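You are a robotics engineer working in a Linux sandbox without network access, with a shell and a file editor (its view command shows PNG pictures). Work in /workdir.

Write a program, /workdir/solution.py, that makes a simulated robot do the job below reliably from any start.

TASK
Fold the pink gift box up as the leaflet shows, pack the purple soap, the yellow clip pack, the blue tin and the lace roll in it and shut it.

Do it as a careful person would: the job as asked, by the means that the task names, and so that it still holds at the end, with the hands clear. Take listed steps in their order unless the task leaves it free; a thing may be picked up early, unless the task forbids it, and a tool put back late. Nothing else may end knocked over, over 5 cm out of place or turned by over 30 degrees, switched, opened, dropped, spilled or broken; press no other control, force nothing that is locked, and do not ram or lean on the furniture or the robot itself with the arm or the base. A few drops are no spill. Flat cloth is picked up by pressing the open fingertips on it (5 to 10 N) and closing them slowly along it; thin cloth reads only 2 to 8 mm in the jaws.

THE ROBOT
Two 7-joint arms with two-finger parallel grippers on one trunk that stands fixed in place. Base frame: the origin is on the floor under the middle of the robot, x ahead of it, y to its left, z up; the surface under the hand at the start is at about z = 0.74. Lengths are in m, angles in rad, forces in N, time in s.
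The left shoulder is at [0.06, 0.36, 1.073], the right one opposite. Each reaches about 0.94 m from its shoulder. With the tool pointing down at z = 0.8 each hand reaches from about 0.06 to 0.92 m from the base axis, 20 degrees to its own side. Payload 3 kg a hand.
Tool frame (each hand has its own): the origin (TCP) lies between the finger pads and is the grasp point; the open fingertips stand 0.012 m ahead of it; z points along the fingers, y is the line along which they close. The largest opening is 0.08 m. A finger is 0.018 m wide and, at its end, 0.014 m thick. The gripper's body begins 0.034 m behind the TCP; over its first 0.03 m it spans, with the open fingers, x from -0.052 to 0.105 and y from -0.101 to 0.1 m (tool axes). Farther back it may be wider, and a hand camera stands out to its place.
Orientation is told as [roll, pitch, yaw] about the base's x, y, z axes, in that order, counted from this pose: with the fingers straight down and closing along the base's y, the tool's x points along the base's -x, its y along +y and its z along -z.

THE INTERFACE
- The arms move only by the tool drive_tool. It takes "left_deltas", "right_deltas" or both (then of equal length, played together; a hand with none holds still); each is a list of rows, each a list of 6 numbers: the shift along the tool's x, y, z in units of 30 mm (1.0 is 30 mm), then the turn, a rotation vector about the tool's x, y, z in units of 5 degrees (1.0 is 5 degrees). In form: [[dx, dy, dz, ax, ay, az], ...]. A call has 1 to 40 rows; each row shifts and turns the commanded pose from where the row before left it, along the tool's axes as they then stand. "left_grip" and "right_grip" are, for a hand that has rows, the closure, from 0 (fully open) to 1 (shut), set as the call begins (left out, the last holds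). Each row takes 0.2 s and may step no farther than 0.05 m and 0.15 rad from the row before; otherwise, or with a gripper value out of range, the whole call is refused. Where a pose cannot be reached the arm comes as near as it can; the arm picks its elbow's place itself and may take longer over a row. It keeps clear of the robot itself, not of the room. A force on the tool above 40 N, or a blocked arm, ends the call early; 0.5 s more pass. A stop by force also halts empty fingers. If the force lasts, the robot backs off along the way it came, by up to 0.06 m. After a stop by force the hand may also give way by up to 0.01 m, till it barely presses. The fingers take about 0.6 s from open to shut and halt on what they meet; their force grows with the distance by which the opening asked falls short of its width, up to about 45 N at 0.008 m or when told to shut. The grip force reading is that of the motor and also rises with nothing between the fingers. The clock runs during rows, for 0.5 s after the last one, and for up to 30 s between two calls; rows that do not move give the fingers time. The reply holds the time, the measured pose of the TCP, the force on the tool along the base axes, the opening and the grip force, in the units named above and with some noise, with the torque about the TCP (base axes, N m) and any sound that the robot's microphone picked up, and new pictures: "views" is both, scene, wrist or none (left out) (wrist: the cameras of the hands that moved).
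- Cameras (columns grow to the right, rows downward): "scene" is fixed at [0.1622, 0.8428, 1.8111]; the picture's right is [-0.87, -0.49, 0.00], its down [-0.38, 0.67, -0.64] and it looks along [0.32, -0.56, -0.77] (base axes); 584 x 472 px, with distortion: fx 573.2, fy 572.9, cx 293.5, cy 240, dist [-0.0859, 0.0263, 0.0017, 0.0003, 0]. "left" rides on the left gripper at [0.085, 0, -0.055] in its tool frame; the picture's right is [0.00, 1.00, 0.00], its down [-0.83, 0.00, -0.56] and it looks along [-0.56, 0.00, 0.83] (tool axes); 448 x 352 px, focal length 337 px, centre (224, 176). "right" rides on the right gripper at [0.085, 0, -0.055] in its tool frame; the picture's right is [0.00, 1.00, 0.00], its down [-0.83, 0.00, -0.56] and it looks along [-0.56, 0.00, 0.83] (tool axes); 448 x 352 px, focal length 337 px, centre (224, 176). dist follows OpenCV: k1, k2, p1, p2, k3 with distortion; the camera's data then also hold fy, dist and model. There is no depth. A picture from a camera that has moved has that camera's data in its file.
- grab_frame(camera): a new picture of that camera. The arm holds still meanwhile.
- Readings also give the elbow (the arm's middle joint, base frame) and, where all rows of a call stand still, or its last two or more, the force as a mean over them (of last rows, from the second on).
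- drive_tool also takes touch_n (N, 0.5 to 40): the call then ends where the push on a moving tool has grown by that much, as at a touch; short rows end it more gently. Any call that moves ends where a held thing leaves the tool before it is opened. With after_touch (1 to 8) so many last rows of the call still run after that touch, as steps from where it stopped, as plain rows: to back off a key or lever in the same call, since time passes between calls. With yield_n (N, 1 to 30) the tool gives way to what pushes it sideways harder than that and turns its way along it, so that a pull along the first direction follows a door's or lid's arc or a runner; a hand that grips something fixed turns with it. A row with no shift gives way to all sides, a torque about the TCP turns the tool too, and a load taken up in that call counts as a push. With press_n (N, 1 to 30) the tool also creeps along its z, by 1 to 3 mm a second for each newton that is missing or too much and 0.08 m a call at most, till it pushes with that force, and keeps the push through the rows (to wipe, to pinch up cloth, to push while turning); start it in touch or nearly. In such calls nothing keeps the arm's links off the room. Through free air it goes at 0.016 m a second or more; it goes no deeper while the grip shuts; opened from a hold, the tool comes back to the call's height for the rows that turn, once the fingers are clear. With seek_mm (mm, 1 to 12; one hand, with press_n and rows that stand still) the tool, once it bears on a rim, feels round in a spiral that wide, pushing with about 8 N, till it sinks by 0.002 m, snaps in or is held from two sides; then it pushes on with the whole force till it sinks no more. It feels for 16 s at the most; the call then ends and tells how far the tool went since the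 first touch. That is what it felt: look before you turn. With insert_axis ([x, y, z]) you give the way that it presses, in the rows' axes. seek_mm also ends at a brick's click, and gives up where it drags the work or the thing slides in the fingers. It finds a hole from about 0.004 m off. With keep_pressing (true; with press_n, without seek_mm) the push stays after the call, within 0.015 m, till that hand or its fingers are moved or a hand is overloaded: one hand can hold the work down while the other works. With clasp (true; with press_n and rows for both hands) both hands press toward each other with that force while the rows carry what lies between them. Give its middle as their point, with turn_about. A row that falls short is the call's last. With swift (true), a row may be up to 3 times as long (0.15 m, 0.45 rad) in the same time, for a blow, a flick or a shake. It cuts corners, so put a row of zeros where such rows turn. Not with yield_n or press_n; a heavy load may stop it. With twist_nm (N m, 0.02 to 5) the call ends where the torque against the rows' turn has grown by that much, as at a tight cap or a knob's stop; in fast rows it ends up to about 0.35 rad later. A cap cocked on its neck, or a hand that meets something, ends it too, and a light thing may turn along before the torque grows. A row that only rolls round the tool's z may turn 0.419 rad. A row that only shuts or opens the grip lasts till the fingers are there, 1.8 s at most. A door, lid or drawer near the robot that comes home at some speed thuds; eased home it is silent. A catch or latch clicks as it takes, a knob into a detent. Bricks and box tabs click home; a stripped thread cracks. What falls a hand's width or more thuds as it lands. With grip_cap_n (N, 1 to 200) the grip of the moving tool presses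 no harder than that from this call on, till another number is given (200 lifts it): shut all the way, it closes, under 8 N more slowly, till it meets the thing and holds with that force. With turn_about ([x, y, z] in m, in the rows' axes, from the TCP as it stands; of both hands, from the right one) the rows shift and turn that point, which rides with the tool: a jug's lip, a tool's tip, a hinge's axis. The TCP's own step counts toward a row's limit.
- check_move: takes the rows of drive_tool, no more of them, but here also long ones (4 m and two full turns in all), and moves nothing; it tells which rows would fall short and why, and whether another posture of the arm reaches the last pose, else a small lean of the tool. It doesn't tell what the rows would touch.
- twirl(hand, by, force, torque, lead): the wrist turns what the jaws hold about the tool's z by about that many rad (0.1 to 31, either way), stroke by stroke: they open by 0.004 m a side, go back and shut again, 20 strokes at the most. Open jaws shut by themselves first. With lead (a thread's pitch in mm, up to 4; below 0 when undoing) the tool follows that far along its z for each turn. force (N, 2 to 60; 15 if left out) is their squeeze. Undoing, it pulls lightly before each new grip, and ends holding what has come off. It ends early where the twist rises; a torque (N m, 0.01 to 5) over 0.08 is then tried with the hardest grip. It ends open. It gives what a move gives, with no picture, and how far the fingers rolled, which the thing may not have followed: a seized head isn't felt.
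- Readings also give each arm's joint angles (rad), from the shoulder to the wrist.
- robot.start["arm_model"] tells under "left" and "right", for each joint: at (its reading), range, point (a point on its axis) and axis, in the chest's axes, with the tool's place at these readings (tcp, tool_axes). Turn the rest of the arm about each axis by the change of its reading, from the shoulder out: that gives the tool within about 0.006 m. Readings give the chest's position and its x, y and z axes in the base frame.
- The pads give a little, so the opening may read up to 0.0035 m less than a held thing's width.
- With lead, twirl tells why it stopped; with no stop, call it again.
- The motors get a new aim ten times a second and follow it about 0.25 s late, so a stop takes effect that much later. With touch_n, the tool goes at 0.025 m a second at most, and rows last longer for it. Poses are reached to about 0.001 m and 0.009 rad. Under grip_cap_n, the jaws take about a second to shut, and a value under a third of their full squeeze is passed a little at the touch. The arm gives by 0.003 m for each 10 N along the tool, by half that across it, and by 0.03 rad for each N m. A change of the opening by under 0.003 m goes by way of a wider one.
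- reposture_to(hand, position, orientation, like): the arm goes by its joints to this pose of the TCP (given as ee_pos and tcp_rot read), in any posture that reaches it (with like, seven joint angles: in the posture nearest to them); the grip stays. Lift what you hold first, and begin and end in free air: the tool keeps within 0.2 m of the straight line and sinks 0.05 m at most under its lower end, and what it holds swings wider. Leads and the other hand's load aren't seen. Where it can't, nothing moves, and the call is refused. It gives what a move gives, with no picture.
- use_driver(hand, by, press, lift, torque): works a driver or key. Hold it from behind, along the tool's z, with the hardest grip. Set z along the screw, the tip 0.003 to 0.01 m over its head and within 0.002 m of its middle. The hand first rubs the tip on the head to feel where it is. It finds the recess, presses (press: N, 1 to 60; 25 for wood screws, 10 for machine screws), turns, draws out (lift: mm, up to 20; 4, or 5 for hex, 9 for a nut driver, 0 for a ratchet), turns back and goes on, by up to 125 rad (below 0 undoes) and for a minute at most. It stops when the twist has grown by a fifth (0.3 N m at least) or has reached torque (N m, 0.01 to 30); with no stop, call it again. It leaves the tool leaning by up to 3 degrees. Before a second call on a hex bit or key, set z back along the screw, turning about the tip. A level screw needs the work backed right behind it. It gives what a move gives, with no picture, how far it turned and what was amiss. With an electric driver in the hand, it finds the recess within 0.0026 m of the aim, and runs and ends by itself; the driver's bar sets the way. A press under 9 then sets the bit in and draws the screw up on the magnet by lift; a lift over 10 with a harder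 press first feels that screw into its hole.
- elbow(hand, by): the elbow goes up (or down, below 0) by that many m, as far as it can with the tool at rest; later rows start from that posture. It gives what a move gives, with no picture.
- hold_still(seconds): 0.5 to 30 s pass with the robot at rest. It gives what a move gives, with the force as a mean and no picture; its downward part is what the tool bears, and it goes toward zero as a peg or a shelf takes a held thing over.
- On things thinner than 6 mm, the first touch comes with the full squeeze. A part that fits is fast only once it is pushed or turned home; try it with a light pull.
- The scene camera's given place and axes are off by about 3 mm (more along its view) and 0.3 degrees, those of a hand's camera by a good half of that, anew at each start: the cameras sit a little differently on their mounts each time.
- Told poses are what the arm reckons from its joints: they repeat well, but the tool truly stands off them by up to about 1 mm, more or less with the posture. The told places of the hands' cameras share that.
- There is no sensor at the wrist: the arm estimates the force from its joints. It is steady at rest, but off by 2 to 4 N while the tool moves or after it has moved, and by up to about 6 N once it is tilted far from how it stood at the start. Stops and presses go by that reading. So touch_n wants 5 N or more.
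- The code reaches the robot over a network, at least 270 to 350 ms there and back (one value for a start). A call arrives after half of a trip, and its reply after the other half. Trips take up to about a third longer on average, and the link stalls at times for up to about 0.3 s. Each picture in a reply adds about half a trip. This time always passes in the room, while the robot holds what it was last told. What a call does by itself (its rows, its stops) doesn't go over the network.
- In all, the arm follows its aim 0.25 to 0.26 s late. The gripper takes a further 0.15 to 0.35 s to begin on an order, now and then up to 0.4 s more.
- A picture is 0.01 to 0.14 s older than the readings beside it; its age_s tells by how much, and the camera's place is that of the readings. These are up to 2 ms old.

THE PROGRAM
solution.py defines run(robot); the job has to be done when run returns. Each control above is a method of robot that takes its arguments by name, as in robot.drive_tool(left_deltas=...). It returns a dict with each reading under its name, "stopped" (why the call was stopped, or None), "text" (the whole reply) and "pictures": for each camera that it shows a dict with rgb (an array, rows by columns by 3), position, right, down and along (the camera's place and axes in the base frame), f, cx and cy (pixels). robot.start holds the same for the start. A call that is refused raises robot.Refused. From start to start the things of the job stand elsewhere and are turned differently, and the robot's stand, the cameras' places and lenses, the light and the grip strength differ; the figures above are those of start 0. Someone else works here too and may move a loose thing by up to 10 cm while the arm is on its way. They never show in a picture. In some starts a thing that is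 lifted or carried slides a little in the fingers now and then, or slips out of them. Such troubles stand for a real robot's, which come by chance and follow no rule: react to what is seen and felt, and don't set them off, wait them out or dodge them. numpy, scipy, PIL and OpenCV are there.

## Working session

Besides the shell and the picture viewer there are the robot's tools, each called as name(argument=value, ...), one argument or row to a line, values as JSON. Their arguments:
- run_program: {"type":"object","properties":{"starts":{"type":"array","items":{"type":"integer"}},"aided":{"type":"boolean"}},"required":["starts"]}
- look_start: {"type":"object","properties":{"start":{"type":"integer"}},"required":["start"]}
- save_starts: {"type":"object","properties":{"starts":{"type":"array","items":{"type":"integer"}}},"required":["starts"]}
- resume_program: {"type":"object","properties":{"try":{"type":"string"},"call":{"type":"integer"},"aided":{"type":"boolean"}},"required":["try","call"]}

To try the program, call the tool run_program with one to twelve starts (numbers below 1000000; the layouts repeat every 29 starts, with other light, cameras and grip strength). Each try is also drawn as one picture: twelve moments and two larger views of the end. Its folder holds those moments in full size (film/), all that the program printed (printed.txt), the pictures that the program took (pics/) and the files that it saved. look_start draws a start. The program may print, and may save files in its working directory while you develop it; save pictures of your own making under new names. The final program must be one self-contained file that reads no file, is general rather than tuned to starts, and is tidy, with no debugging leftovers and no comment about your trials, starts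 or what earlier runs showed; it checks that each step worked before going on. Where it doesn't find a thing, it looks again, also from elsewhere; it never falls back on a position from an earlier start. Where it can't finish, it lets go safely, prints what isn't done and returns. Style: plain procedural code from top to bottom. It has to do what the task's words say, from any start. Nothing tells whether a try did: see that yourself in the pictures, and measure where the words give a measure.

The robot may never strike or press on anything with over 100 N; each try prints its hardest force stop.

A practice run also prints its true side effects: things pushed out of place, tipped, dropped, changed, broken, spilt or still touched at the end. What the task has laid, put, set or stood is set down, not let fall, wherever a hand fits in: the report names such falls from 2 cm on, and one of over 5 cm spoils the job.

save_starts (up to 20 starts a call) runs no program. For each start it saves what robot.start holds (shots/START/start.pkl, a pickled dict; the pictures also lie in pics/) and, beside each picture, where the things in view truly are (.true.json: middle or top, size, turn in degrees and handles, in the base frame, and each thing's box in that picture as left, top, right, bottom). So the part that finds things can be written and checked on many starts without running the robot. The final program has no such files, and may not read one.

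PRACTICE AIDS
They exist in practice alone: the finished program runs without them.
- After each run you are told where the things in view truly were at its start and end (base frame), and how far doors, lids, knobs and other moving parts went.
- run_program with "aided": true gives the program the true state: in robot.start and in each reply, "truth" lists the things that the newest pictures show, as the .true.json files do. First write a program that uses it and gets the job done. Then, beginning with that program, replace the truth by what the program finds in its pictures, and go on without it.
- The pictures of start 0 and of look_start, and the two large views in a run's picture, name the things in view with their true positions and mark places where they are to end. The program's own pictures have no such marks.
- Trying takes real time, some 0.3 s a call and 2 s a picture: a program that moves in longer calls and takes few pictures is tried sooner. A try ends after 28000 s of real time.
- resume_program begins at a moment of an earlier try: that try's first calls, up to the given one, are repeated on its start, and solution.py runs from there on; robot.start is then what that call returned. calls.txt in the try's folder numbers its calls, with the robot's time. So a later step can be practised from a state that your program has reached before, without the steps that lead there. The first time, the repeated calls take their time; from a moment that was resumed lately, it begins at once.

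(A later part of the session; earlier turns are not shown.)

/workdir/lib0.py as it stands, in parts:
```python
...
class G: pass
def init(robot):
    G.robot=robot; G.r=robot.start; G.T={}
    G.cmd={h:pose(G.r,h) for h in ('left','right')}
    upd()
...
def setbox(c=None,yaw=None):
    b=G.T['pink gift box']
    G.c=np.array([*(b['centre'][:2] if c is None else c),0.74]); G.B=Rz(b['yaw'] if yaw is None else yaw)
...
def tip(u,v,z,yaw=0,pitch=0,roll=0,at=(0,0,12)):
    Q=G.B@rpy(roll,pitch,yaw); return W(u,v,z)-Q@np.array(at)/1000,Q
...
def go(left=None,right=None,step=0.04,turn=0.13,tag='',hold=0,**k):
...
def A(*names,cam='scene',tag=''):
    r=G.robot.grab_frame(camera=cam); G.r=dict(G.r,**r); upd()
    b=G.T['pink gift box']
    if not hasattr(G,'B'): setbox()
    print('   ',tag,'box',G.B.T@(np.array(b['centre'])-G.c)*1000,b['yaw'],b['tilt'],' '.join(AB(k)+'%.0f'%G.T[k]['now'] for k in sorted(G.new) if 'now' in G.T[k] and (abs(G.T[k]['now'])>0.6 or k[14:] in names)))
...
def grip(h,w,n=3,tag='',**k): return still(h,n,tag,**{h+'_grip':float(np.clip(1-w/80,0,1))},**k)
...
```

```bash
cd /workdir; ls; cat lib0.py; ls runs | tail -8; ls runs/027_start2/pics | tail -40
```

```text
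e1.py
e2.py
e3.py
e4.py
e5.py
e6.py
last.sh
lib0.py
pics
runs
shots
solution.py
start0
tmp
import numpy as np, cv2, pickle
from scipy.spatial.transform import Rotation as Rot
np.set_printoptions(precision=1,suppress=True,linewidth=200)
R0=np.diag([-1.,1.,-1.])
def Rz(a): return Rot.from_euler('z',a,degrees=True).as_matrix()
def Ry(a): return Rot.from_euler('y',a,degrees=True).as_matrix()
def Rx(a): return Rot.from_euler('x',a,degrees=True).as_matrix()
def pose(r,h):
    return np.array(r[h+'_ee_pos']), Rot.from_euler('xyz',r[h+'_tcp_rot']).as_matrix()@R0
def rows_between(p,R,q,Q,step=0.04,turn=0.13,n=None):
    rv=Rot.from_matrix(R.T@Q).as_rotvec()
    if n is None: n=max(1,int(np.ceil(max(np.linalg.norm(q-p)/step,np.linalg.norm(rv)/turn))))
    out=[];Rk=R
    dR=Rot.from_rotvec(rv/n).as_matrix()
    for k in range(n):
        out.append(list(Rk.T@(q-p)/n/0.03)+list(np.degrees(rv/n)/5)); Rk=Rk@dR
    return out
def rpy(r,p,y): return Rot.from_euler('xyz',[r,p,y],degrees=True).as_matrix()@R0
class G: pass
def init(robot):
    G.robot=robot; G.r=robot.start; G.T={}
    G.cmd={h:pose(G.r,h) for h in ('left','right')}
    upd()
def upd():
    tr=G.r.get('truth')
    if tr:
        if isinstance(tr,dict): tr=tr.get('things',tr)
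        G.new=[t['name'] for t in tr]
        for t in tr: G.T[t['name']]=t
def setbox(c=None,yaw=None):
    b=G.T['pink gift box']
    G.c=np.array([*(b['centre'][:2] if c is None else c),0.74]); G.B=Rz(b['yaw'] if yaw is None else yaw)
def W(u,v,z): return G.c+G.B@np.array([u,v,z])/1000
def tip(u,v,z,yaw=0,pitch=0,roll=0,at=(0,0,12)):
    Q=G.B@rpy(roll,pitch,yaw); return W(u,v,z)-Q@np.array(at)/1000,Q
def show(tag=''):
    s=f"{tag} t={G.r['time']:.1f}"
    for h in ('left','right'):
        p,R=pose(G.r,h); s+=f" | {h[0]} {G.B.T@(p+R[:,2]*0.012-G.c)*1000} F{G.B.T@np.array(G.r[h+'_wrist_force'])} o{G.r[h+'_opening']*1000:.1f}"
    if G.r['stopped']: s+=' STOP '+str(G.r['stopped'])[:400]
    for l in G.r['text'].split('\n'):
        if any(x in l for x in ('sound','heard','click','microph','thud')): s+=' '+l
    print(s)
def ang(tag='',cam='scene'):
    r=G.robot.grab_frame(camera=cam); G.r=dict(G.r,**r); upd()
    b=G.T['pink gift box']
    print('   ',tag,b['centre'],b['yaw'],b['tilt'],{k[14:]:round(G.T[k]['now']) for k in G.new if 'now' in G.T[k]})
def go(left=None,right=None,step=0.04,turn=0.13,tag='',hold=0,**k):
    rows={}
    paths={h:(w if isinstance(w,list) else [w]) for h,w in (('left',left),('right',right)) if w is not None}
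    cur={h:G.cmd[h] for h in paths}
    for i in range(max(len(w) for w in paths.values())):
        tg={h:w[min(i,len(w)-1)] for h,w in paths.items()}
        n=max(len(rows_between(*cur[h],*tg[h],step,turn)) for h in paths)
        for h in paths:
            rows.setdefault(h,[]).extend(rows_between(*cur[h],*tg[h],n=n)); cur[h]=tg[h]
    for h in rows: rows[h]+=[[0]*6]*hold
    N=len(next(iter(rows.values())))
    for a in range(0,N,40):
        G.r=G.robot.drive_tool(**{h+'_deltas':v[a:a+40] for h,v in rows.items()},**k); upd()
        if G.r['stopped']: break
    for h in paths: G.cmd[h]=pose(G.r,h) if G.r['stopped'] else cur[h]
    show(tag)
    for h in paths:
        p,R=pose(G.r,h)
        if np.linalg.norm(p-G.cmd[h][0])>0.016 or Rot.from_matrix(R.T@G.cmd[h][1]).magnitude()>0.08:
            print('SHORT',h,G.r['text'][:900]); raise SystemExit
    if G.r['stopped'] and 'touch_n' not in k and 'left the tool' not in G.r['stopped']: raise SystemExit
    return G.r
def still(h,n=2,tag='',**k):
    G.r=G.robot.drive_tool(**{h+'_deltas':[[0]*6]*n},**k); upd(); show(tag); return G.r

def J(): print('      ',np.round(G.r['left_joint angles'],2).tolist(),np.round(G.r['right_joint angles'],2).tolist())
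def chk(h,t):
    r=G.robot.check_move(**{h+'_deltas':rows_between(*G.cmd[h],*t)}); print('CHK',r['text'][:300])
def shift(h,d):
    p,R=G.cmd[h]; return p+G.B@np.array(d)/1000,R
def A(*names,cam='scene',tag=''):
    r=G.robot.grab_frame(camera=cam); G.r=dict(G.r,**r); upd()
    b=G.T['pink gift box']
    if not hasattr(G,'B'): setbox()
    print('   ',tag,'box',G.B.T@(np.array(b['centre'])-G.c)*1000,b['yaw'],b['tilt'],' '.join(AB(k)+'%.0f'%G.T[k]['now'] for k in sorted(G.new) if 'now' in G.T[k] and (abs(G.T[k]['now'])>0.6 or k[14:] in names)))
def S(a): return np.sin(np.radians(a))
def C(a): return np.cos(np.radians(a))
def wait(t): G.r=dict(G.r,**G.robot.hold_still(seconds=t))
def grip(h,w,n=3,tag='',**k): return still(h,n,tag,**{h+'_grip':float(np.clip(1-w/80,0,1))},**k)
def AB(k): return ''.join(w[0].upper() for w in k[14:].split())+'='
HB=np.array([[-20,20,-100,100,-110,-34],[-52,-20,-20,20,-80,-45],[80,105,-12,12,-77,-52],[20,85,-8,8,-95,-70],[-44,44,-44,44,-220,-107],[-9,9,-24,24,-34,12]],float)
def _pts(b,s=7):
    g=np.stack(np.meshgrid(*[np.linspace(b[2*i],b[2*i+1],int((b[2*i+1]-b[2*i])/s)+2) for i in range(3)],indexing='ij'),-1)
    m=np.zeros(g.shape[:3],bool); m[[0,-1]]=m[:,[0,-1]]=m[:,:,[0,-1]]=True
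    return g[m]
HP=np.vstack([_pts(b) for b in HB])
def clear(a,b):
    P=(HP@a[1].T+(a[0]-b[0])*1000)@b[1]
    c=(HB[:,0::2]+HB[:,1::2])/2; h=(HB[:,1::2]-HB[:,0::2])/2
    d=np.abs(P[:,None]-c)-h
    return (np.linalg.norm(np.maximum(d,0),axis=2)+np.minimum(d.max(2),0)).min()
def ori(y,z,x=None):
    y=np.array(y,float);y/=np.linalg.norm(y);z=np.array(z,float);z-=y*(y@z);z/=np.linalg.norm(z)
    return np.c_[np.cross(y,z),y,z]
def tipR(u,v,z,R,at=(0,0,12)):
    Q=G.B@R; return W(u,v,z)-Q@np.array(at)/1000,Q
def d(a): return np.array([-C(a),S(a)])
def _rect(a,b,c,e): return [(a,c),(b,c),(b,e),(a,e)]
PAN={'B':(None,None,None,_rect(-91.5,91.5,-66.6,66.6)),
 'FW':('B',(0,-66.7),(0,-1),_rect(-93,93,-115.7,-66.7)),'WT':('FW',(0,-115.7),(0,-1),_rect(-88,88,-122.2,-115.7)),
 'IW':('WT',(0,-122.2),(0,-1),_rect(-87,87,-169,-122.2)),'BW':('B',(0,66.6),(0,1),_rect(-91.5,91.5,66.6,115.5)),
 'L':('BW',(0,115.5),(0,1),_rect(-87.5,87.5,115.5,238.4)),'LF':('L',(0,238.4),(0,1),[(-82,238.4),(82,238.4),(71,280),(-71,280)])}
for n,s in (('R',1),('L',-1)):
    m=lambda P:[(s*u,v) for u,v in P]
    PAN[n+'S']=('B',(s*91.5,0),(s,0),m(_rect(91.5,141,-64,64)))
    PAN[n+'FE']=(n+'S',(0,-63),(0,-1),m([(95,-63),(139,-63),(139,-102),(128,-123),(95,-123)]))
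    PAN[n+'BE']=(n+'S',(0,63),(0,1),m([(95,63),(139,63),(139,100),(128,120),(95,120)]))
    PAN[n+'LW']=('L',(s*87.5,0),(s,0),m([(87.5,123),(100,130),(112,143),(128,167),(128,217),(87.5,232)]))
def frames(an):
    F={}
    for n,(par,p,o,_) in PAN.items():
        if par is None: F[n]=(np.eye(3),np.zeros(3)); continue
        R=Rot.from_rotvec(np.cross([*o,0],[0,0,1])*np.radians(an.get(n,0))).as_matrix(); p=np.array([*p,1.5])
        F[n]=(F[par][0]@R,F[par][0]@(p-R@p)+F[par][1])
    return F
def _samp(P):
    P=np.array(P,np.float32); lo,hi=P.min(0),P.max(0)
    g=[(u,v) for u in np.arange(lo[0],hi[0],5) for v in np.arange(lo[1],hi[1],5) if cv2.pointPolygonTest(P,(float(u),float(v)),False)>=0]
    g+=[a+(b-a)*t for a,b in zip(P,np.roll(P,1,0)) for t in np.linspace(0,1,int(np.linalg.norm(b-a)/2)+2)]
    return np.c_[np.array(g),np.full(len(g),1.5)]
SAMP={n:_samp(v[3]) for n,v in PAN.items()}
def boxclear(t,an,w=0,lim=15):
    hb=np.vstack([HB[:5]]+[[-9,9,*sorted((s*w/2,s*(w/2+t2))),z0,z1] for s in(-1,1) for t2,z0,z1 in((14,-5,12),(17,-15,-5),(21,-25,-15),(24,-34,-25))])
    c=(hb[:,0::2]+hb[:,1::2])/2; h=(hb[:,1::2]-hb[:,0::2])/2; out={}
    for n,(R,p) in frames(an).items():
        P=((SAMP[n]@R.T+p)@G.B.T+(G.c-t[0])*1000)@t[1]
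        q=np.abs(P[:,None]-c)-h; D=(np.linalg.norm(np.maximum(q,0),axis=2)+np.minimum(q.max(2),0)).min(0)-1.5
        if D.min()<lim: out[n]=(round(D.min()),(['body','block','cam','brk','l7']+['f']*8)[D.argmin()])
    return out
020_start2
021_start2
022_start2
023_start2
024_start2
025_start2
026_start2
027_start2
133_scene.json
133_scene.png
135_scene.json
135_scene.png
137_right.json
137_right.png
139_right.json
139_right.png
141_right.json
141_right.png
143_right.json
143_right.png
146_right.json
146_right.png
148_right.json
148_right.png
151_right.json
151_right.png
154_right.json
154_right.png
157_right.json
157_right.png
161_right.json
161_right.png
164_scene.json
164_scene.png
166_scene.json
166_scene.png
```

```bash
cd /workdir; echo ------; cat e2.py; echo ------; cat e4.py; echo -----; cat e5.py; echo -----; cat e6.py
```

```text
------
def side(s,amax,K,H):
    ky=180 if s>0 else 0; hy=180-ky
    k=lambda u,z: tip(s*u,0,z,ky)
    go(**{H:tip(-s*60,0,70,hy),K:k(165,70)},left_grip=1,right_grip=1)
    go(**{H:tip(-s*60,0,8,hy),K:k(160,8)})
    go(**{H:tip(-s*60,0,-4,hy),K:k(156,0.3)},step=0.004,hold=1)
    go(**{K:k(146.5,0.3)},step=0.003,hold=2,tag='preload')
    go(**{K:[k(100.5+46*C(a),0.3+0.87*46*S(a)) for a in range(4,41,4)]},hold=8)
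    go(**{K:[k(152,24),k(156,3)]},step=0.01)
    go(**{K:[k(100.5+48*C(a),max(3,49*S(a)-11)) for a in range(15,91,5)]+[k(100.5+40*C(a),40*S(a)) for a in list(range(95,amax,5))+[amax]]})
    wait(6);A()
    go(**{K:[k(100.5+40*C(a),40*S(a)) for a in range(amax-10,85,-10)]+[k(125,42),k(125,70)]})
    go(**{H:tip(-s*60,0,70,hy)})
def ear(s,e,K,H,w):
    k=lambda u,v,z=28: tip(s*u,e*v,z,90)
    f=lambda a,z=28: k(91.5+34-44*S(a),63+44*C(a),z)
    go(**{H:tip(-s*95,-e*40,75,90),K:k(175,103,75),H+'_grip':0.5,K+'_grip':1-54/80})
    go(**{H:tip(-s*95,-e*40,28,90),K:k(175,103)},step=0.02)
    go(**{H:tip(-s*91.5,-e*40,28,90),H+'_grip':1},hold=4,tag='pinch')
    go(**{K:[f(a) for a in range(-40,91,10)]});A()
    go(**{K:k(93-w/2,14)},step=0.008);A()
    grip(K,w); wait(6);A()
    grip(K,60); go(**{K:k(93-w/2,14,75),H:tip(-s*91.5,-e*40,28,90),H+'_grip':0.5},step=0.015)
    go(**{H:tip(-s*95,-e*40,75,90)});A(tag='rest')
def run(robot):
    init(robot); setbox()
    go(left=tip(-165,0,200,0),right=tip(165,0,200,180))
    side(1,137,'right','left');A();setbox()
    side(-1,137,'left','right');A();setbox()
    go(left=tip(-150,0,120,90),right=tip(150,0,120,90))
    ear(1,-1,'right','left',29);setbox()
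    ear(1,1,'right','left',28);setbox()
    ear(-1,-1,'left','right',29);setbox()
    ear(-1,1,'left','right',28)
    go(left=tip(-250,0,220,90),right=tip(250,0,220,90));A()
------
def ear(s,e,K,H,amax=152):
    r=49 if e<0 else 47
    y0=90 if e>0 else (270 if s>0 else -90)
    f=lambda a,z=27,du=0: tip(s*(91.5+du-r*S(a)),e*(63+r*C(a)),z,y0+s*e*a)
    h=lambda z: tip(-s*(91.5+(z-1.5)*np.tan(np.radians(10))),-e*40,z,90,22*-e,-10*s)
    go(**{H:h(90),K:tip(s*170,e*80,110,180 if s>0 else 0),H+'_grip':0.5,K+'_grip':0.5})
    go(**{K:f(0,90,4)})
    go(**{H:h(27),K:f(0,27,4)},step=0.02)
    go(**{H:h(27),H+'_grip':1,K:f(0),K+'_grip':1},hold=4,tag='pinch')
    go(**{K:[f(a) for a in np.linspace(0,amax,23)[1:]]})
    wait(7)
    go(**{K:[f(a) for a in np.linspace(amax,90,10)[1:]]})
    go(**{K:f(90),H:h(27),H+'_grip':0.6,K+'_grip':0.6},hold=2)
    go(**{K:f(90,90),H:h(90)})
    go(**{K:tip(s*170,0,110,180 if s>0 else 0)});A(tag='rest')
def run(robot):
    init(robot);A(); setbox()
    ear(1,-1,'right','left');setbox()
    ear(1,1,'right','left');setbox()
    go(right=tip(170,0,110,90),left=tip(-170,0,110,0))
    ear(-1,-1,'left','right');setbox()
    ear(-1,1,'left','right')
    go(left=tip(-200,0,150,0),right=tip(200,0,150,90));A()
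-----
def corner(b,r=40):
    a=min(92,max(0,(b-15)/1.4))
    c3=np.array([-66.7,1.5])+49*d(a)+6.5*d((a+b)/2)
    n=np.array([-S(b),-C(b)])
    if b<90:
        e=c3+47*d(b)+1.5*n
        return e[0],max(3,e[1]-7)
    return tuple(c3+r*d(b)+1.5*n)
def run(robot):
    init(robot);A(); setbox()
    K,H='left','right'; w=46
    h=lambda z,du=0: tip(91.5+du,30,z,90,25)
    k=lambda u,v,z,w=w: tip(u,v,z,0,0,-3 if z<30 else 0,at=(0,w/2+14,12))
    go(**{H:h(90,4),K:k(15,-185,100),H+'_grip':0.5,K+'_grip':1-w/80})
    go(**{H:h(30,4),K:k(15,-180,8)},step=0.02)
    go(**{H:h(30),K:k(15,-177,0.3),H+'_grip':1},hold=4,step=0.004,tag='pinch');A()
    go(**{K:k(15,-165,0.3)},step=0.003,hold=2,tag='preload')
    go(**{K:[k(15,-122.2-43*C(a),0.3+0.87*46*S(a)) for a in range(4,69,4)]},hold=15);A()
    go(**{K:[k(15,-160,40),k(15,-178,30),k(-52,-178,3)]},step=0.01);A()
    for b0,b1 in ((15,60),(60,90),(90,140),(140,180)):
        go(**{K:[k(-52,*corner(b)) for b in range(b0+5,b1+1,5)]});A()
    v,z=corner(180)
    go(**{K:k(-52,v,38)},step=0.004);A()
    go(**{K:tip(-52,-69+15,38,0),K+'_grip':1-30/80},step=0.003,hold=2);A()
    go(**{K:tip(-52,-69+15,14,0)},step=0.004);A()
    go(**{K:tip(-52,-69+9,14,0),K+'_grip':1-18/80},step=0.002,hold=2);A()
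    go(**{K:tip(-52,-63.5,14,0),K+'_grip':1},step=0.002,hold=3);A()
    grip(K,40);A()
-----
def run(robot):
    init(robot);A(); setbox()
    K,H='left','right'
    grip(H,30);A()
    go(right=[tip(92,30,90,90,25),tip(190,-60,60,180,-20)]);A(cam='right')
    for z in (8,4,1,-1):
        go(**{K:tip(-52,-60,z,0)},step=0.002,hold=2);A(cam='right')
    for w in (14,11,8,5,0):
        grip(K,w);A(cam='right')
        go(**{K:tip(-52,-68.2+max(w,9)/2,-1,0)},step=0.002,hold=1)
    grip(K,40);A()
    go(**{K:tip(-52,-63.5,120,0)});A()
```

```bash
cd /workdir; python3 -c "
from PIL import Image
fs=[137,143,146,151,157,161]
W=Image.new('RGB',(448*3,352*2))
for i,f in enumerate(fs): W.paste(Image.open(f'runs/027_start2/pics/{f}_right.png'),((i%3)*448,(i//3)*352))
W.save('tmp/m1.png')"; cut -c1-250 runs/027_start2/printed.txt
```

```text
     box [0. 0. 2.] -103.0 0 FW=90 IW=117 LBE=89 LFE=90 LS=87 RBE=89 RS=90 WT=46
 t=243.2 | l [-51.  -58.8  14.4] F[-1.8 -0.1 -1. ] o18.6 | r [92.8 30.2 29.4] F[ 0.7 -0.4  0. ] o29.8
     box [0. 0. 1.] -103.0 0 FW=90 IW=120 LBE=89 LFE=90 LS=87 RBE=89 RS=87 WT=46
 t=247.7 | l [-51.  -58.8  14.3] F[-1.1 -0.6 -1.3] o18.6 | r [189.9 -60.4  60.6] F[-1.4 -0.   0.7] o29.8
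     box [1.  0.2 2. ] -103.0 0 FW=90 IW=120 LBE=89 LFE=90 LS=87 RBE=89 RFE=90 RS=87 WT=45
 t=250.2 | l [-51.7 -59.9  10.1] F[ 0.3 -0.   4.1] o18.6 | r [190.1 -60.5  60.2] F[-0.6  0.4  0. ] o29.8
     box [ 0.2 -1.   1. ] -103.0 0 FW=90 IW=122 LBE=89 LFE=90 LS=87 RBE=89 RFE=90 RS=87 WT=45
 t=252.5 | l [-51.6 -59.6   9.9] F[-0.7 -4.2 14.5] o18.8 | r [190.1 -60.6  60.3] F[-0.7 -0.1 -0.3] o29.8
     box [ 0.2 -1.   1. ] -103.0 0 FW=90 IW=121 LBE=89 LFE=90 LS=87 RBE=89 RFE=90 RS=87 WT=45
 t=254.7 | l [-51.6 -59.4   9.6] F[-0.8 -5.  20. ] o19.0 | r [190.1 -60.7  60.4] F[-0.6 -0.  -0.4] o29.8
     box [ 0.2 -1.   1. ] -103.0 0 FW=90 IW=118 LBE=89 LFE=90 LS=88 RBE=89 RFE=90 RS=88 WT=48
 t=256.7 | l [-51.5 -59.    9.3] F[-0.1 -4.8 23.2] o19.2 | r [190.2 -60.8  60.4] F[-1.   0.2 -0.3] o29.8
     box [ 0.2 -1.   1. ] -103.0 0 FW=90 IW=116 LBE=89 LFE=90 LS=88 RBE=89 RFE=90 RS=88 WT=50
 t=258.8 | l [-51.5 -58.6   9. ] F[-0.5 -4.1 24.1] o16.0 | r [190.1 -60.7  60.4] F[-0.5  0.1 -0.4] o29.8
     box [1.7 1.4 3. ] -104.0 2 BW=-2 FW=90 IW=118 LBE=89 LFE=90 LS=88 L=-1 RBE=89 RFE=90 RS=88 WT=53
 t=260.5 | l [-51.4 -58.9   9. ] F[-0.1 -2.8 22.4] o15.6 | r [190.1 -60.7  60.3] F[-0.6  0.2 -0.4] o29.8
 t=262.3 | l [-51.6 -60.7   9.1] F[-3.6 -4.9 21.3] o13.6 | r [190.2 -60.8  60.4] F[-0.6  0.3 -0.4] o29.8
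     box [1.7 1.4 7. ] -104.0 5 BW=-2 FW=90 IW=120 LBE=89 LFE=90 LS=88 L=-1 RBE=89 RFE=90 RS=88 WT=56
 t=264.0 | l [-51.5 -60.9   9. ] F[-2.9 -3.  22.1] o13.0 | r [190.1 -60.7  60.3] F[-0.7  0.3 -0.5] o29.8
 t=265.8 | l [-51.2 -61.8   8.6] F[-0.9 -4.4 21.1] o11.2 | r [190.1 -60.7  60.4] F[-0.7  0.1 -0.4] o29.8
     box [ 2.5  2.6 11. ] -104.0 8 BW=-2 FW=90 IW=120 LBE=89 LFE=90 LS=88 L=-1 RBE=89 RFE=90 RS=88 WT=60
 t=267.5 | l [-51.1 -61.3   8.5] F[-2.  -2.5 22.9] o11.2 | r [190.1 -60.7  60.3] F[-0.7  0.2 -0.4] o29.8
 t=269.4 | l [-51.2 -61.    8.6] F[-0.6 -1.9 21.7] o10.8 | r [190.2 -60.6  60.3] F[-0.6  0.2 -0.6] o29.8
     box [ 2.5  2.6 10. ] -104.0 8 BW=-2 FW=90 IW=119 LBE=89 LFE=90 LS=88 L=-1 RBE=89 RFE=90 RS=88 WT=60
 t=271.1 | l [-51.3 -60.9   8.6] F[-0.8 -0.4 20.9] o10.8 | r [190.2 -60.6  60.3] F[-1.1  0.2 -0.6] o29.8
 t=272.5 | l [-51.3 -60.6   8.7] F[-1.3 -0.2 20.1] o10.2 | r [190.1 -60.7  60.3] F[-0.9 -0.  -0.6] o29.8
     box [2.2 3.6 9. ] -104.0 7 BW=-2 FW=90 IW=119 LBE=89 LFE=90 LS=88 L=-1 RBE=89 RFE=90 RS=88 WT=60
 t=274.2 | l [-51.5 -60.5   8.7] F[-1.4 -0.4 20.7] o10.1 | r [190.1 -60.7  60.3] F[-0.7  0.  -0.6] o29.8
 t=277.2 | l [-51.7 -60.3   9.8] F[ 0.  -1.   1.6] o40.0 | r [190.1 -60.4  60.2] F[-0.7 -0.5 -0.5] o29.8
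     box [ 0.4 -1.9  1. ] -103.0 0 FW=89 IW=105 LBE=89 LFE=90 LS=87 RBE=89 RFE=90 RS=87 WT=49
 t=279.4 | l [-52.2 -64.2 119.4] F[ 0.6  0.1 -3.7] o40.7 | r [190.  -60.3  60.1] F[-0.6 -0.4 -0.3] o29.8
     box [  0.7 -16.3 105. ] -102.0 3 BW=-1 FW=87 IW=96 LBE=89 LFE=89 LS=86 RBE=89 RFE=89 RS=86 WT=42
```

View /workdir/tmp/m1.png

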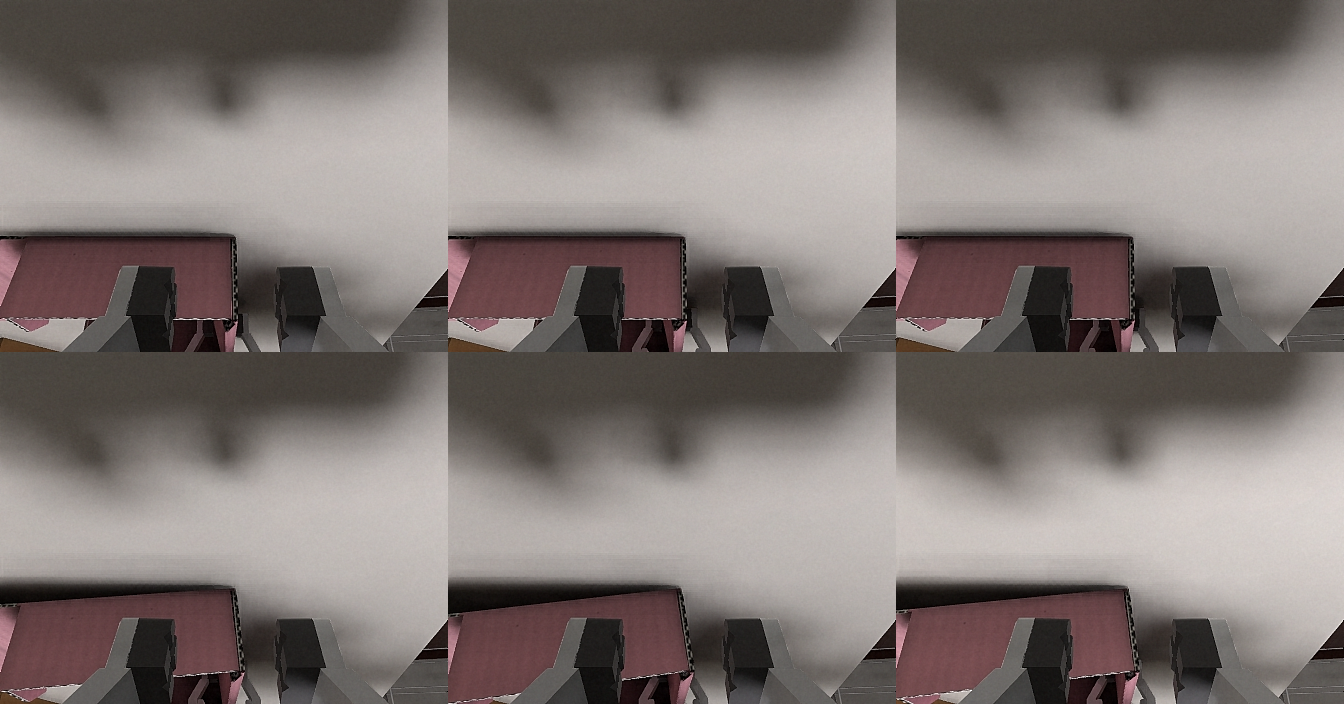

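```bash
cd /workdir; for r in 021 022 023 024 025 026; do echo == $r; cut -c1-200 runs/${r}_start2/printed.txt | grep box; done; tail -30 runs/024_start2/calls.txt | cut -c1-150; python3 -c "
import json
d=json.load(open('shots/2/pics/000_scene.true.json'))
for t in d['things']:
    if 'gift' in t['name']: print(t)
"
```

```text
== 021
     box [0. 0. 1.] -103.0 0 LBE=89 LFE=86 LS=81 RBE=89 RFE=87 RS=79
     box [ -7.  -23.2   2. ] -107.0 0 LBE=89 LFE=86 RBE=92 RFE=87 RS=81
     box [ -2.5 -20.1   2. ] -109.0 0 LBE=89 LFE=86 LS=81 RBE=92 RFE=87 RS=80
     box [ -2.3 -21.1   1. ] -109.0 0 LBE=89 LFE=86 LS=81 RBE=89 RFE=87 RS=80
     box [ -2.3 -21.1   2. ] -109.0 0 LBE=89 LFE=86 LS=81 RBE=89 RFE=87 RS=79
     box [ -2.3 -21.1   2. ] -109.0 0 LBE=89 LFE=86 LS=81 RBE=89 RFE=87 RS=79
     box [ -2.3 -21.1   2. ] -109.0 0 LBE=89 LFE=86 LS=81 RBE=89 RFE=87 RS=79
     box [ -2.3 -21.1   2. ] -109.0 0 LBE=89 LFE=86 LS=81 RBE=89 RFE=87 RS=79
     box [ -2.3 -21.1   2. ] -109.0 0 LBE=89 LFE=86 LS=81 RBE=89 RFE=87 RS=79
     box [ -2.3 -21.1   2. ] -109.0 0 LBE=89 LFE=86 LS=81 RBE=89 RFE=87 RS=79
     box [ -2.3 -21.1   2. ] -109.0 0 LBE=89 LFE=86 LS=81 RBE=89 RFE=87 RS=79
     box [ -2.3 -21.1   2. ] -109.0 0 LBE=89 LFE=85 LS=81 RBE=89 RFE=87 RS=79
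     box [ -2.3 -21.1   2. ] -109.0 0 LBE=89 LFE=85 LS=81 RBE=89 RFE=87 RS=79
     box [ -2.3 -21.1   2. ] -109.0 0 LBE=89 LFE=85 LS=81 RBE=89 RFE=87 RS=79
== 022
     box [0. 0. 1.] -103.0 0 LBE=89 LFE=86 LS=81 RBE=89 RFE=87 RS=79
     box [-0.4  1.9  2. ] -103.0 0 LBE=89 LFE=86 RBE=89 RFE=87 RS=90
== 023
     box [0. 0. 1.] -103.0 0 LBE=89 LFE=86 LS=81 RBE=89 RFE=87 RS=79
     box [-0.4  1.9  1. ] -103.0 0 LBE=89 LFE=86 RBE=89 RFE=87 RS=90
     box [0.4 7.3 2. ] -104.0 0 FW=7 IW=7 LBE=89 LFE=86 RBE=89 RFE=87 RS=90 WT=8
     box [-1.4  1.7  1. ] -103.0 0 LBE=89 LFE=86 RBE=89 RFE=87 RS=90
     box [-1.4  1.7  1. ] -103.0 0 LBE=89 LFE=86 RBE=89 RFE=87 RS=90
     box [-1.4  1.7  1. ] -103.0 0 LBE=89 LFE=86 LS=81 RBE=89 RFE=87 RS=90
     box [-1.4  1.7  1. ] -103.0 0 LBE=89 LFE=86 LS=81 RBE=89 RFE=87 RS=90
     box [-1.4  1.7  1. ] -103.0 0 LBE=89 LFE=86 LS=81 RBE=89 RFE=87 RS=90
     box [-1.4  1.7  1. ] -103.0 0 LBE=89 LFE=86 LS=81 RBE=89 RFE=87 RS=90
     box [-1.4  1.7  1. ] -103.0 0 LBE=89 LFE=86 LS=81 RBE=89 RFE=87 RS=90
     box [-1.4  1.7  1. ] -103.0 0 LBE=89 LFE=86 LS=81 RBE=89 RFE=87 RS=90
     box [-1.4  1.7  1. ] -103.0 0 LBE=89 LFE=89 LS=81 RBE=89 RFE=87 RS=90
     box [-1.2  0.7  2. ] -103.0 0 LBE=89 LFE=90 LS=81 RBE=89 RFE=87 RS=90
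     box [-0.2  1.   1. ] -103.0 0 LBE=89 LFE=89 LS=81 RBE=89 RFE=87 RS=90
== 024
     box [0. 0. 1.] -103.0 0 LBE=89 LFE=86 LS=81 RBE=89 RFE=87 RS=79
     box [-0.4  1.9  1. ] -103.0 0 LBE=89 LFE=86 RBE=89 RFE=87 RS=90
     box [1.1 8.5 2. ] -104.0 1 BW=-1 IW=30 LBE=89 LFE=86 RBE=89 RFE=87 RS=90 WT=22
     box [-1.4  1.7  1. ] -103.0 0 IW=13 LBE=89 LFE=86 RBE=89 RFE=87 RS=90 WT=8
     box [-1.6  2.7  5. ] -104.0 2 BW=1 FW=19 IW=25 LBE=89 LFE=86 RBE=89 RFE=88 RS=92 WT=20
     box [-1.6  2.7  2. ] -104.0 0 FW=47 IW=25 LBE=89 LFE=86 LS=81 RBE=89 RFE=88 RS=90 WT=20
     box [-1.6  2.7  1. ] -104.0 0 FW=85 IW=31 LBE=89 LFE=88 LS=81 RBE=89 RFE=89 RS=90 WT=25
     box [-1.4  1.7  1. ] -104.0 0 FW=89 IW=45 LBE=89 LFE=93 LS=81 RBE=89 RFE=90 RS=90 WT=43
     box [-1.4  1.7  1. ] -104.0 0 FW=90 IW=71 LBE=89 LFE=94 LS=84 RBE=89 RFE=90 RS=90 WT=48
     box [-1.2  0.7  1. ] -103.0 0 FW=88 IW=76 LBE=89 LFE=91 LS=85 RBE=89 RFE=90 RS=90 WT=49
     box [-0.2  1.   1. ] -103.0 0 FW=89 IW=106 LBE=89 LFE=89 LS=86 RBE=89 RFE=90 RS=90 WT=47
== 025
     box [0. 0. 2.] -103.0 0 FW=90 IW=117 LBE=89 LFE=90 LS=87 RBE=89 RFE=90 RS=90 WT=46
     box [0.7 1.2 2. ] -103.0 0 FW=90 IW=121 LBE=89 LFE=90 LS=88 RBE=89 RFE=90 RS=90 WT=52
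     box [ 0.2 -1.   2. ] -103.0 0 FW=90 IW=122 LBE=89 LFE=90 LS=88 RBE=89 RFE=90 RS=90 WT=52
     box [0. 0. 2.] -103.0 0 FW=91 IW=122 LBE=89 LFE=90 LS=88 RBE=89 RFE=90 RS=90 WT=58
     box [0. 0. 2.] -103.0 0 FW=91 IW=121 LBE=89 LFE=90 LS=88 RBE=89 RFE=90 RS=90 WT=58
     box [1.  0.2 1. ] -103.0 0 FW=89 IW=110 LBE=89 LFE=90 LS=88 RBE=89 RFE=90 RS=90 WT=48
     box [0.7 1.2 2. ] -103.0 0 FW=52 IW=71 LBE=89 LFE=88 LS=81 RBE=89 RFE=90 RLW=1 RS=90 WT=32
     box [0.7 1.2 2. ] -103.0 0 FW=52 IW=71 LBE=89 LFE=88 LS=81 RBE=89 RFE=90 RLW=1 RS=81 WT=32
     box [0.7 1.2 2. ] -103.0 0 FW=52 IW=71 LBE=89 LFE=88 LS=81 RBE=89 RFE=90 RLW=1 RS=81 WT=32
== 026
     box [0. 0. 2.] -103.0 0 FW=90 IW=117 LBE=89 LFE=90 LS=87 RBE=89 RS=90 WT=46
     box [0. 0. 1.] -103.0 0 FW=90 IW=121 LBE=89 LFE=90 LS=87 RBE=89 RS=90 WT=46
     box [0. 0. 1.] -103.0 0 FW=90 IW=122 LBE=89 LFE=90 LS=88 RBE=89 RS=90 WT=46
     box [0. 0. 1.] -103.0 0 FW=90 IW=120 LBE=89 LFE=90 LS=88 RBE=89 RS=90 WT=48
     box [0. 0. 1.] -103.0 0 FW=90 IW=117 LBE=89 LFE=90 LS=88 RBE=89 RS=90 WT=51
     box [0. 0. 1.] -103.0 0 FW=90 IW=117 LBE=89 LFE=90 LS=88 RBE=89 RS=90 WT=51
     box [0.7 1.2 2. ] -103.0 0 FW=90 IW=121 LBE=89 LFE=90 LS=88 RBE=89 RS=90 WT=53
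     box [0.7 1.2 2. ] -103.0 0 FW=90 IW=122 LBE=89 LFE=90 LS=88 RBE=89 RS=90 WT=54
     box [0.7 1.2 2. ] -103.0 0 FW=91 IW=121 LBE=89 LFE=90 LS=88 RBE=89 RS=90 WT=58
     box [0. 0. 1.] -103.0 0 FW=89 IW=110 LBE=89 LFE=90 LS=88 RBE=89 RS=90 WT=49
     box [-0.2  1.   2. ] -103.0 0 FW=52 IW=72 LBE=89 LFE=87 LS=81 RBE=89 RS=90 WT=32
     box [-0.2  1.   2. ] -103.0 0 FW=52 IW=72 LBE=89 LFE=87 LS=81 RBE=89 RS=81 WT=32
     box [-0.2  1.   2. ] -103.0 0 FW=52 IW=72 LBE=89 LFE=87 LS=81 RBE=89 RS=81 WT=32
70 194.0 s drive_tool
71 195.7 s drive_tool
72 196.0 s grab_frame
73 197.8 s drive_tool
74 198.1 s grab_frame
75 198.5 s grab_frame
76 201.1 s drive_tool
77 202.9 s drive_tool
78 205.1 s drive_tool
79 205.5 s grab_frame
80 207.6 s drive_tool
81 214.9 s drive_tool
82 215.2 s grab_frame
83 218.9 s drive_tool
84 219.3 s grab_frame
85 222.0 s drive_tool
86 222.4 s grab_frame
87 224.6 s drive_tool
88 224.9 s grab_frame
89 227.8 s drive_tool
90 228.1 s grab_frame
91 230.7 s drive_tool
92 231.1 s grab_frame
93 233.0 s drive_tool
94 233.4 s grab_frame
95 235.1 s drive_tool
96 235.5 s grab_frame
97 238.5 s drive_tool
98 238.8 s grab_frame
99 240.8 s drive_tool
{'name': 'pink gift box', 'centre': [0.531, 0.086, 0.741], 'size': [0.183, 0.133, 0.003], 'yaw': -102.0, 'tilt': 0, 'foot_top_z': [0.74, 0.743], 'box': [228, 273, 349, 363]}
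{'name': 'pink gift box inside', 'top': [0.533, 0.085, 0.743], 'size': [0.156, 0.096], 'yaw': -102.0}
{'name': 'pink gift box left back ear', 'centre': [0.644, 0.18, 0.741], 'handles': [[0.662, 0.166, 0.741]], 'moves': 'turns', 'axis': [-0.21, -0.98, 0.0], 'pivot': [0.617, 0.187, 0.741], 'now': 0.0, 'shut_open': [90.0, 0.0], 'box': [195, 306, 228, 335]}
{'name': 'pink gift box left lid wing', 'centre': [0.729, 0.151, 0.741], 'handles': [[0.743, 0.163, 0.741]], 'moves': 'turns', 'axis': [0.98, -0.21, 0.0], 'pivot': [0.723, 0.134, 0.741], 'now': 0.0, 'shut_open': [90.0, 0.0], 'box': [168, 275, 213, 306]}
{'name': 'pink gift box back wall', 'centre': [0.62, 0.067, 0.741], 'moves': 'turns', 'axis': [-0.21, -0.98, 0.0], 'pivot': [0.596, 0.072, 0.741], 'now': -0.0, 'shut_open': [90.0, 0.0], 'box': [213, 261, 299, 320]}
{'name': 'pink gift box left side', 'centre': [0.555, 0.199, 0.741], 'moves': 'turns', 'axis': [0.98, -0.21, 0.0], 'pivot': [0.55, 0.175, 0.741], 'now': 0.0, 'shut_open': [90.0, 0.0], 'box': [208, 321, 276, 380]}
{'name': 'pink gift box lid', 'centre': [0.704, 0.049, 0.741], 'moves': 'turns', 'axis': [-0.21, -0.98, 0.0], 'pivot': [0.644, 0.062, 0.741], 'now': -0.0, 'shut_open': [90.0, 0.0], 'box': [179, 237, 281, 305]}
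{'name': 'pink gift box right side', 'centre': [0.507, -0.028, 0.741], 'moves': 'turns', 'axis': [-0.98, 0.21, 0.0], 'pivot': [0.512, -0.004, 0.741], 'now': 0.0, 'shut_open': [90.0, 0.0], 'box': [300, 262, 364, 306]}
{'name': 'pink gift box lid flap', 'centre': [0.784, 0.032, 0.741], 'handles': [[0.797, 0.029, 0.741]], 'moves': 'turns', 'axis': [-0.21, -0.98, 0.0], 'pivot': [0.764, 0.036, 0.741], 'now': 0.0, 'shut_open': [90.0, 0.0], 'box': [175, 232, 242, 273]}
{'name': 'pink gift box left front ear', 'centre': [0.465, 0.218, 0.741], 'handles': [[0.44, 0.213, 0.741]], 'moves': 'turns', 'axis': [0.21, 0.98, 0.0], 'pivot': [0.493, 0.213, 0.741], 'now': -0.0, 'shut_open': [90.0, 0.0], 'box': [255, 363, 300, 399]}
{'name': 'pink gift box right back ear', 'centre': [0.596, -0.047, 0.741], 'handles': [[0.617, -0.047, 0.741]], 'moves': 'turns', 'axis': [-0.21, -0.98, 0.0], 'pivot': [0.569, -0.042, 0.741], 'now': 0.0, 'shut_open': [90.0, 0.0], 'box': [282, 253, 316, 273]}
```

```bash
cd /workdir; cat > e6.py <<'EOF'
def run(robot):
    init(robot);A(); setbox()
    K,H='left','right'
    grip(H,30);A()
    go(right=[tip(92,30,90,90,25),tip(140,-60,80,180,-25)],right_grip=0)
    go(right=tip(112,-62,55,180,-28));A(cam='right')
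    go(right=tip(70,-62,75,180,0));A(cam='right')
    grip(K,0);A(cam='right')
    go(right=tip(112,-62,55,180,-28));A(cam='right')
    for k in G.T:
        if 'wall' in k: print(G.T[k])
EOF
cat lib0.py e6.py > solution.py
```

```text
(no output)
```

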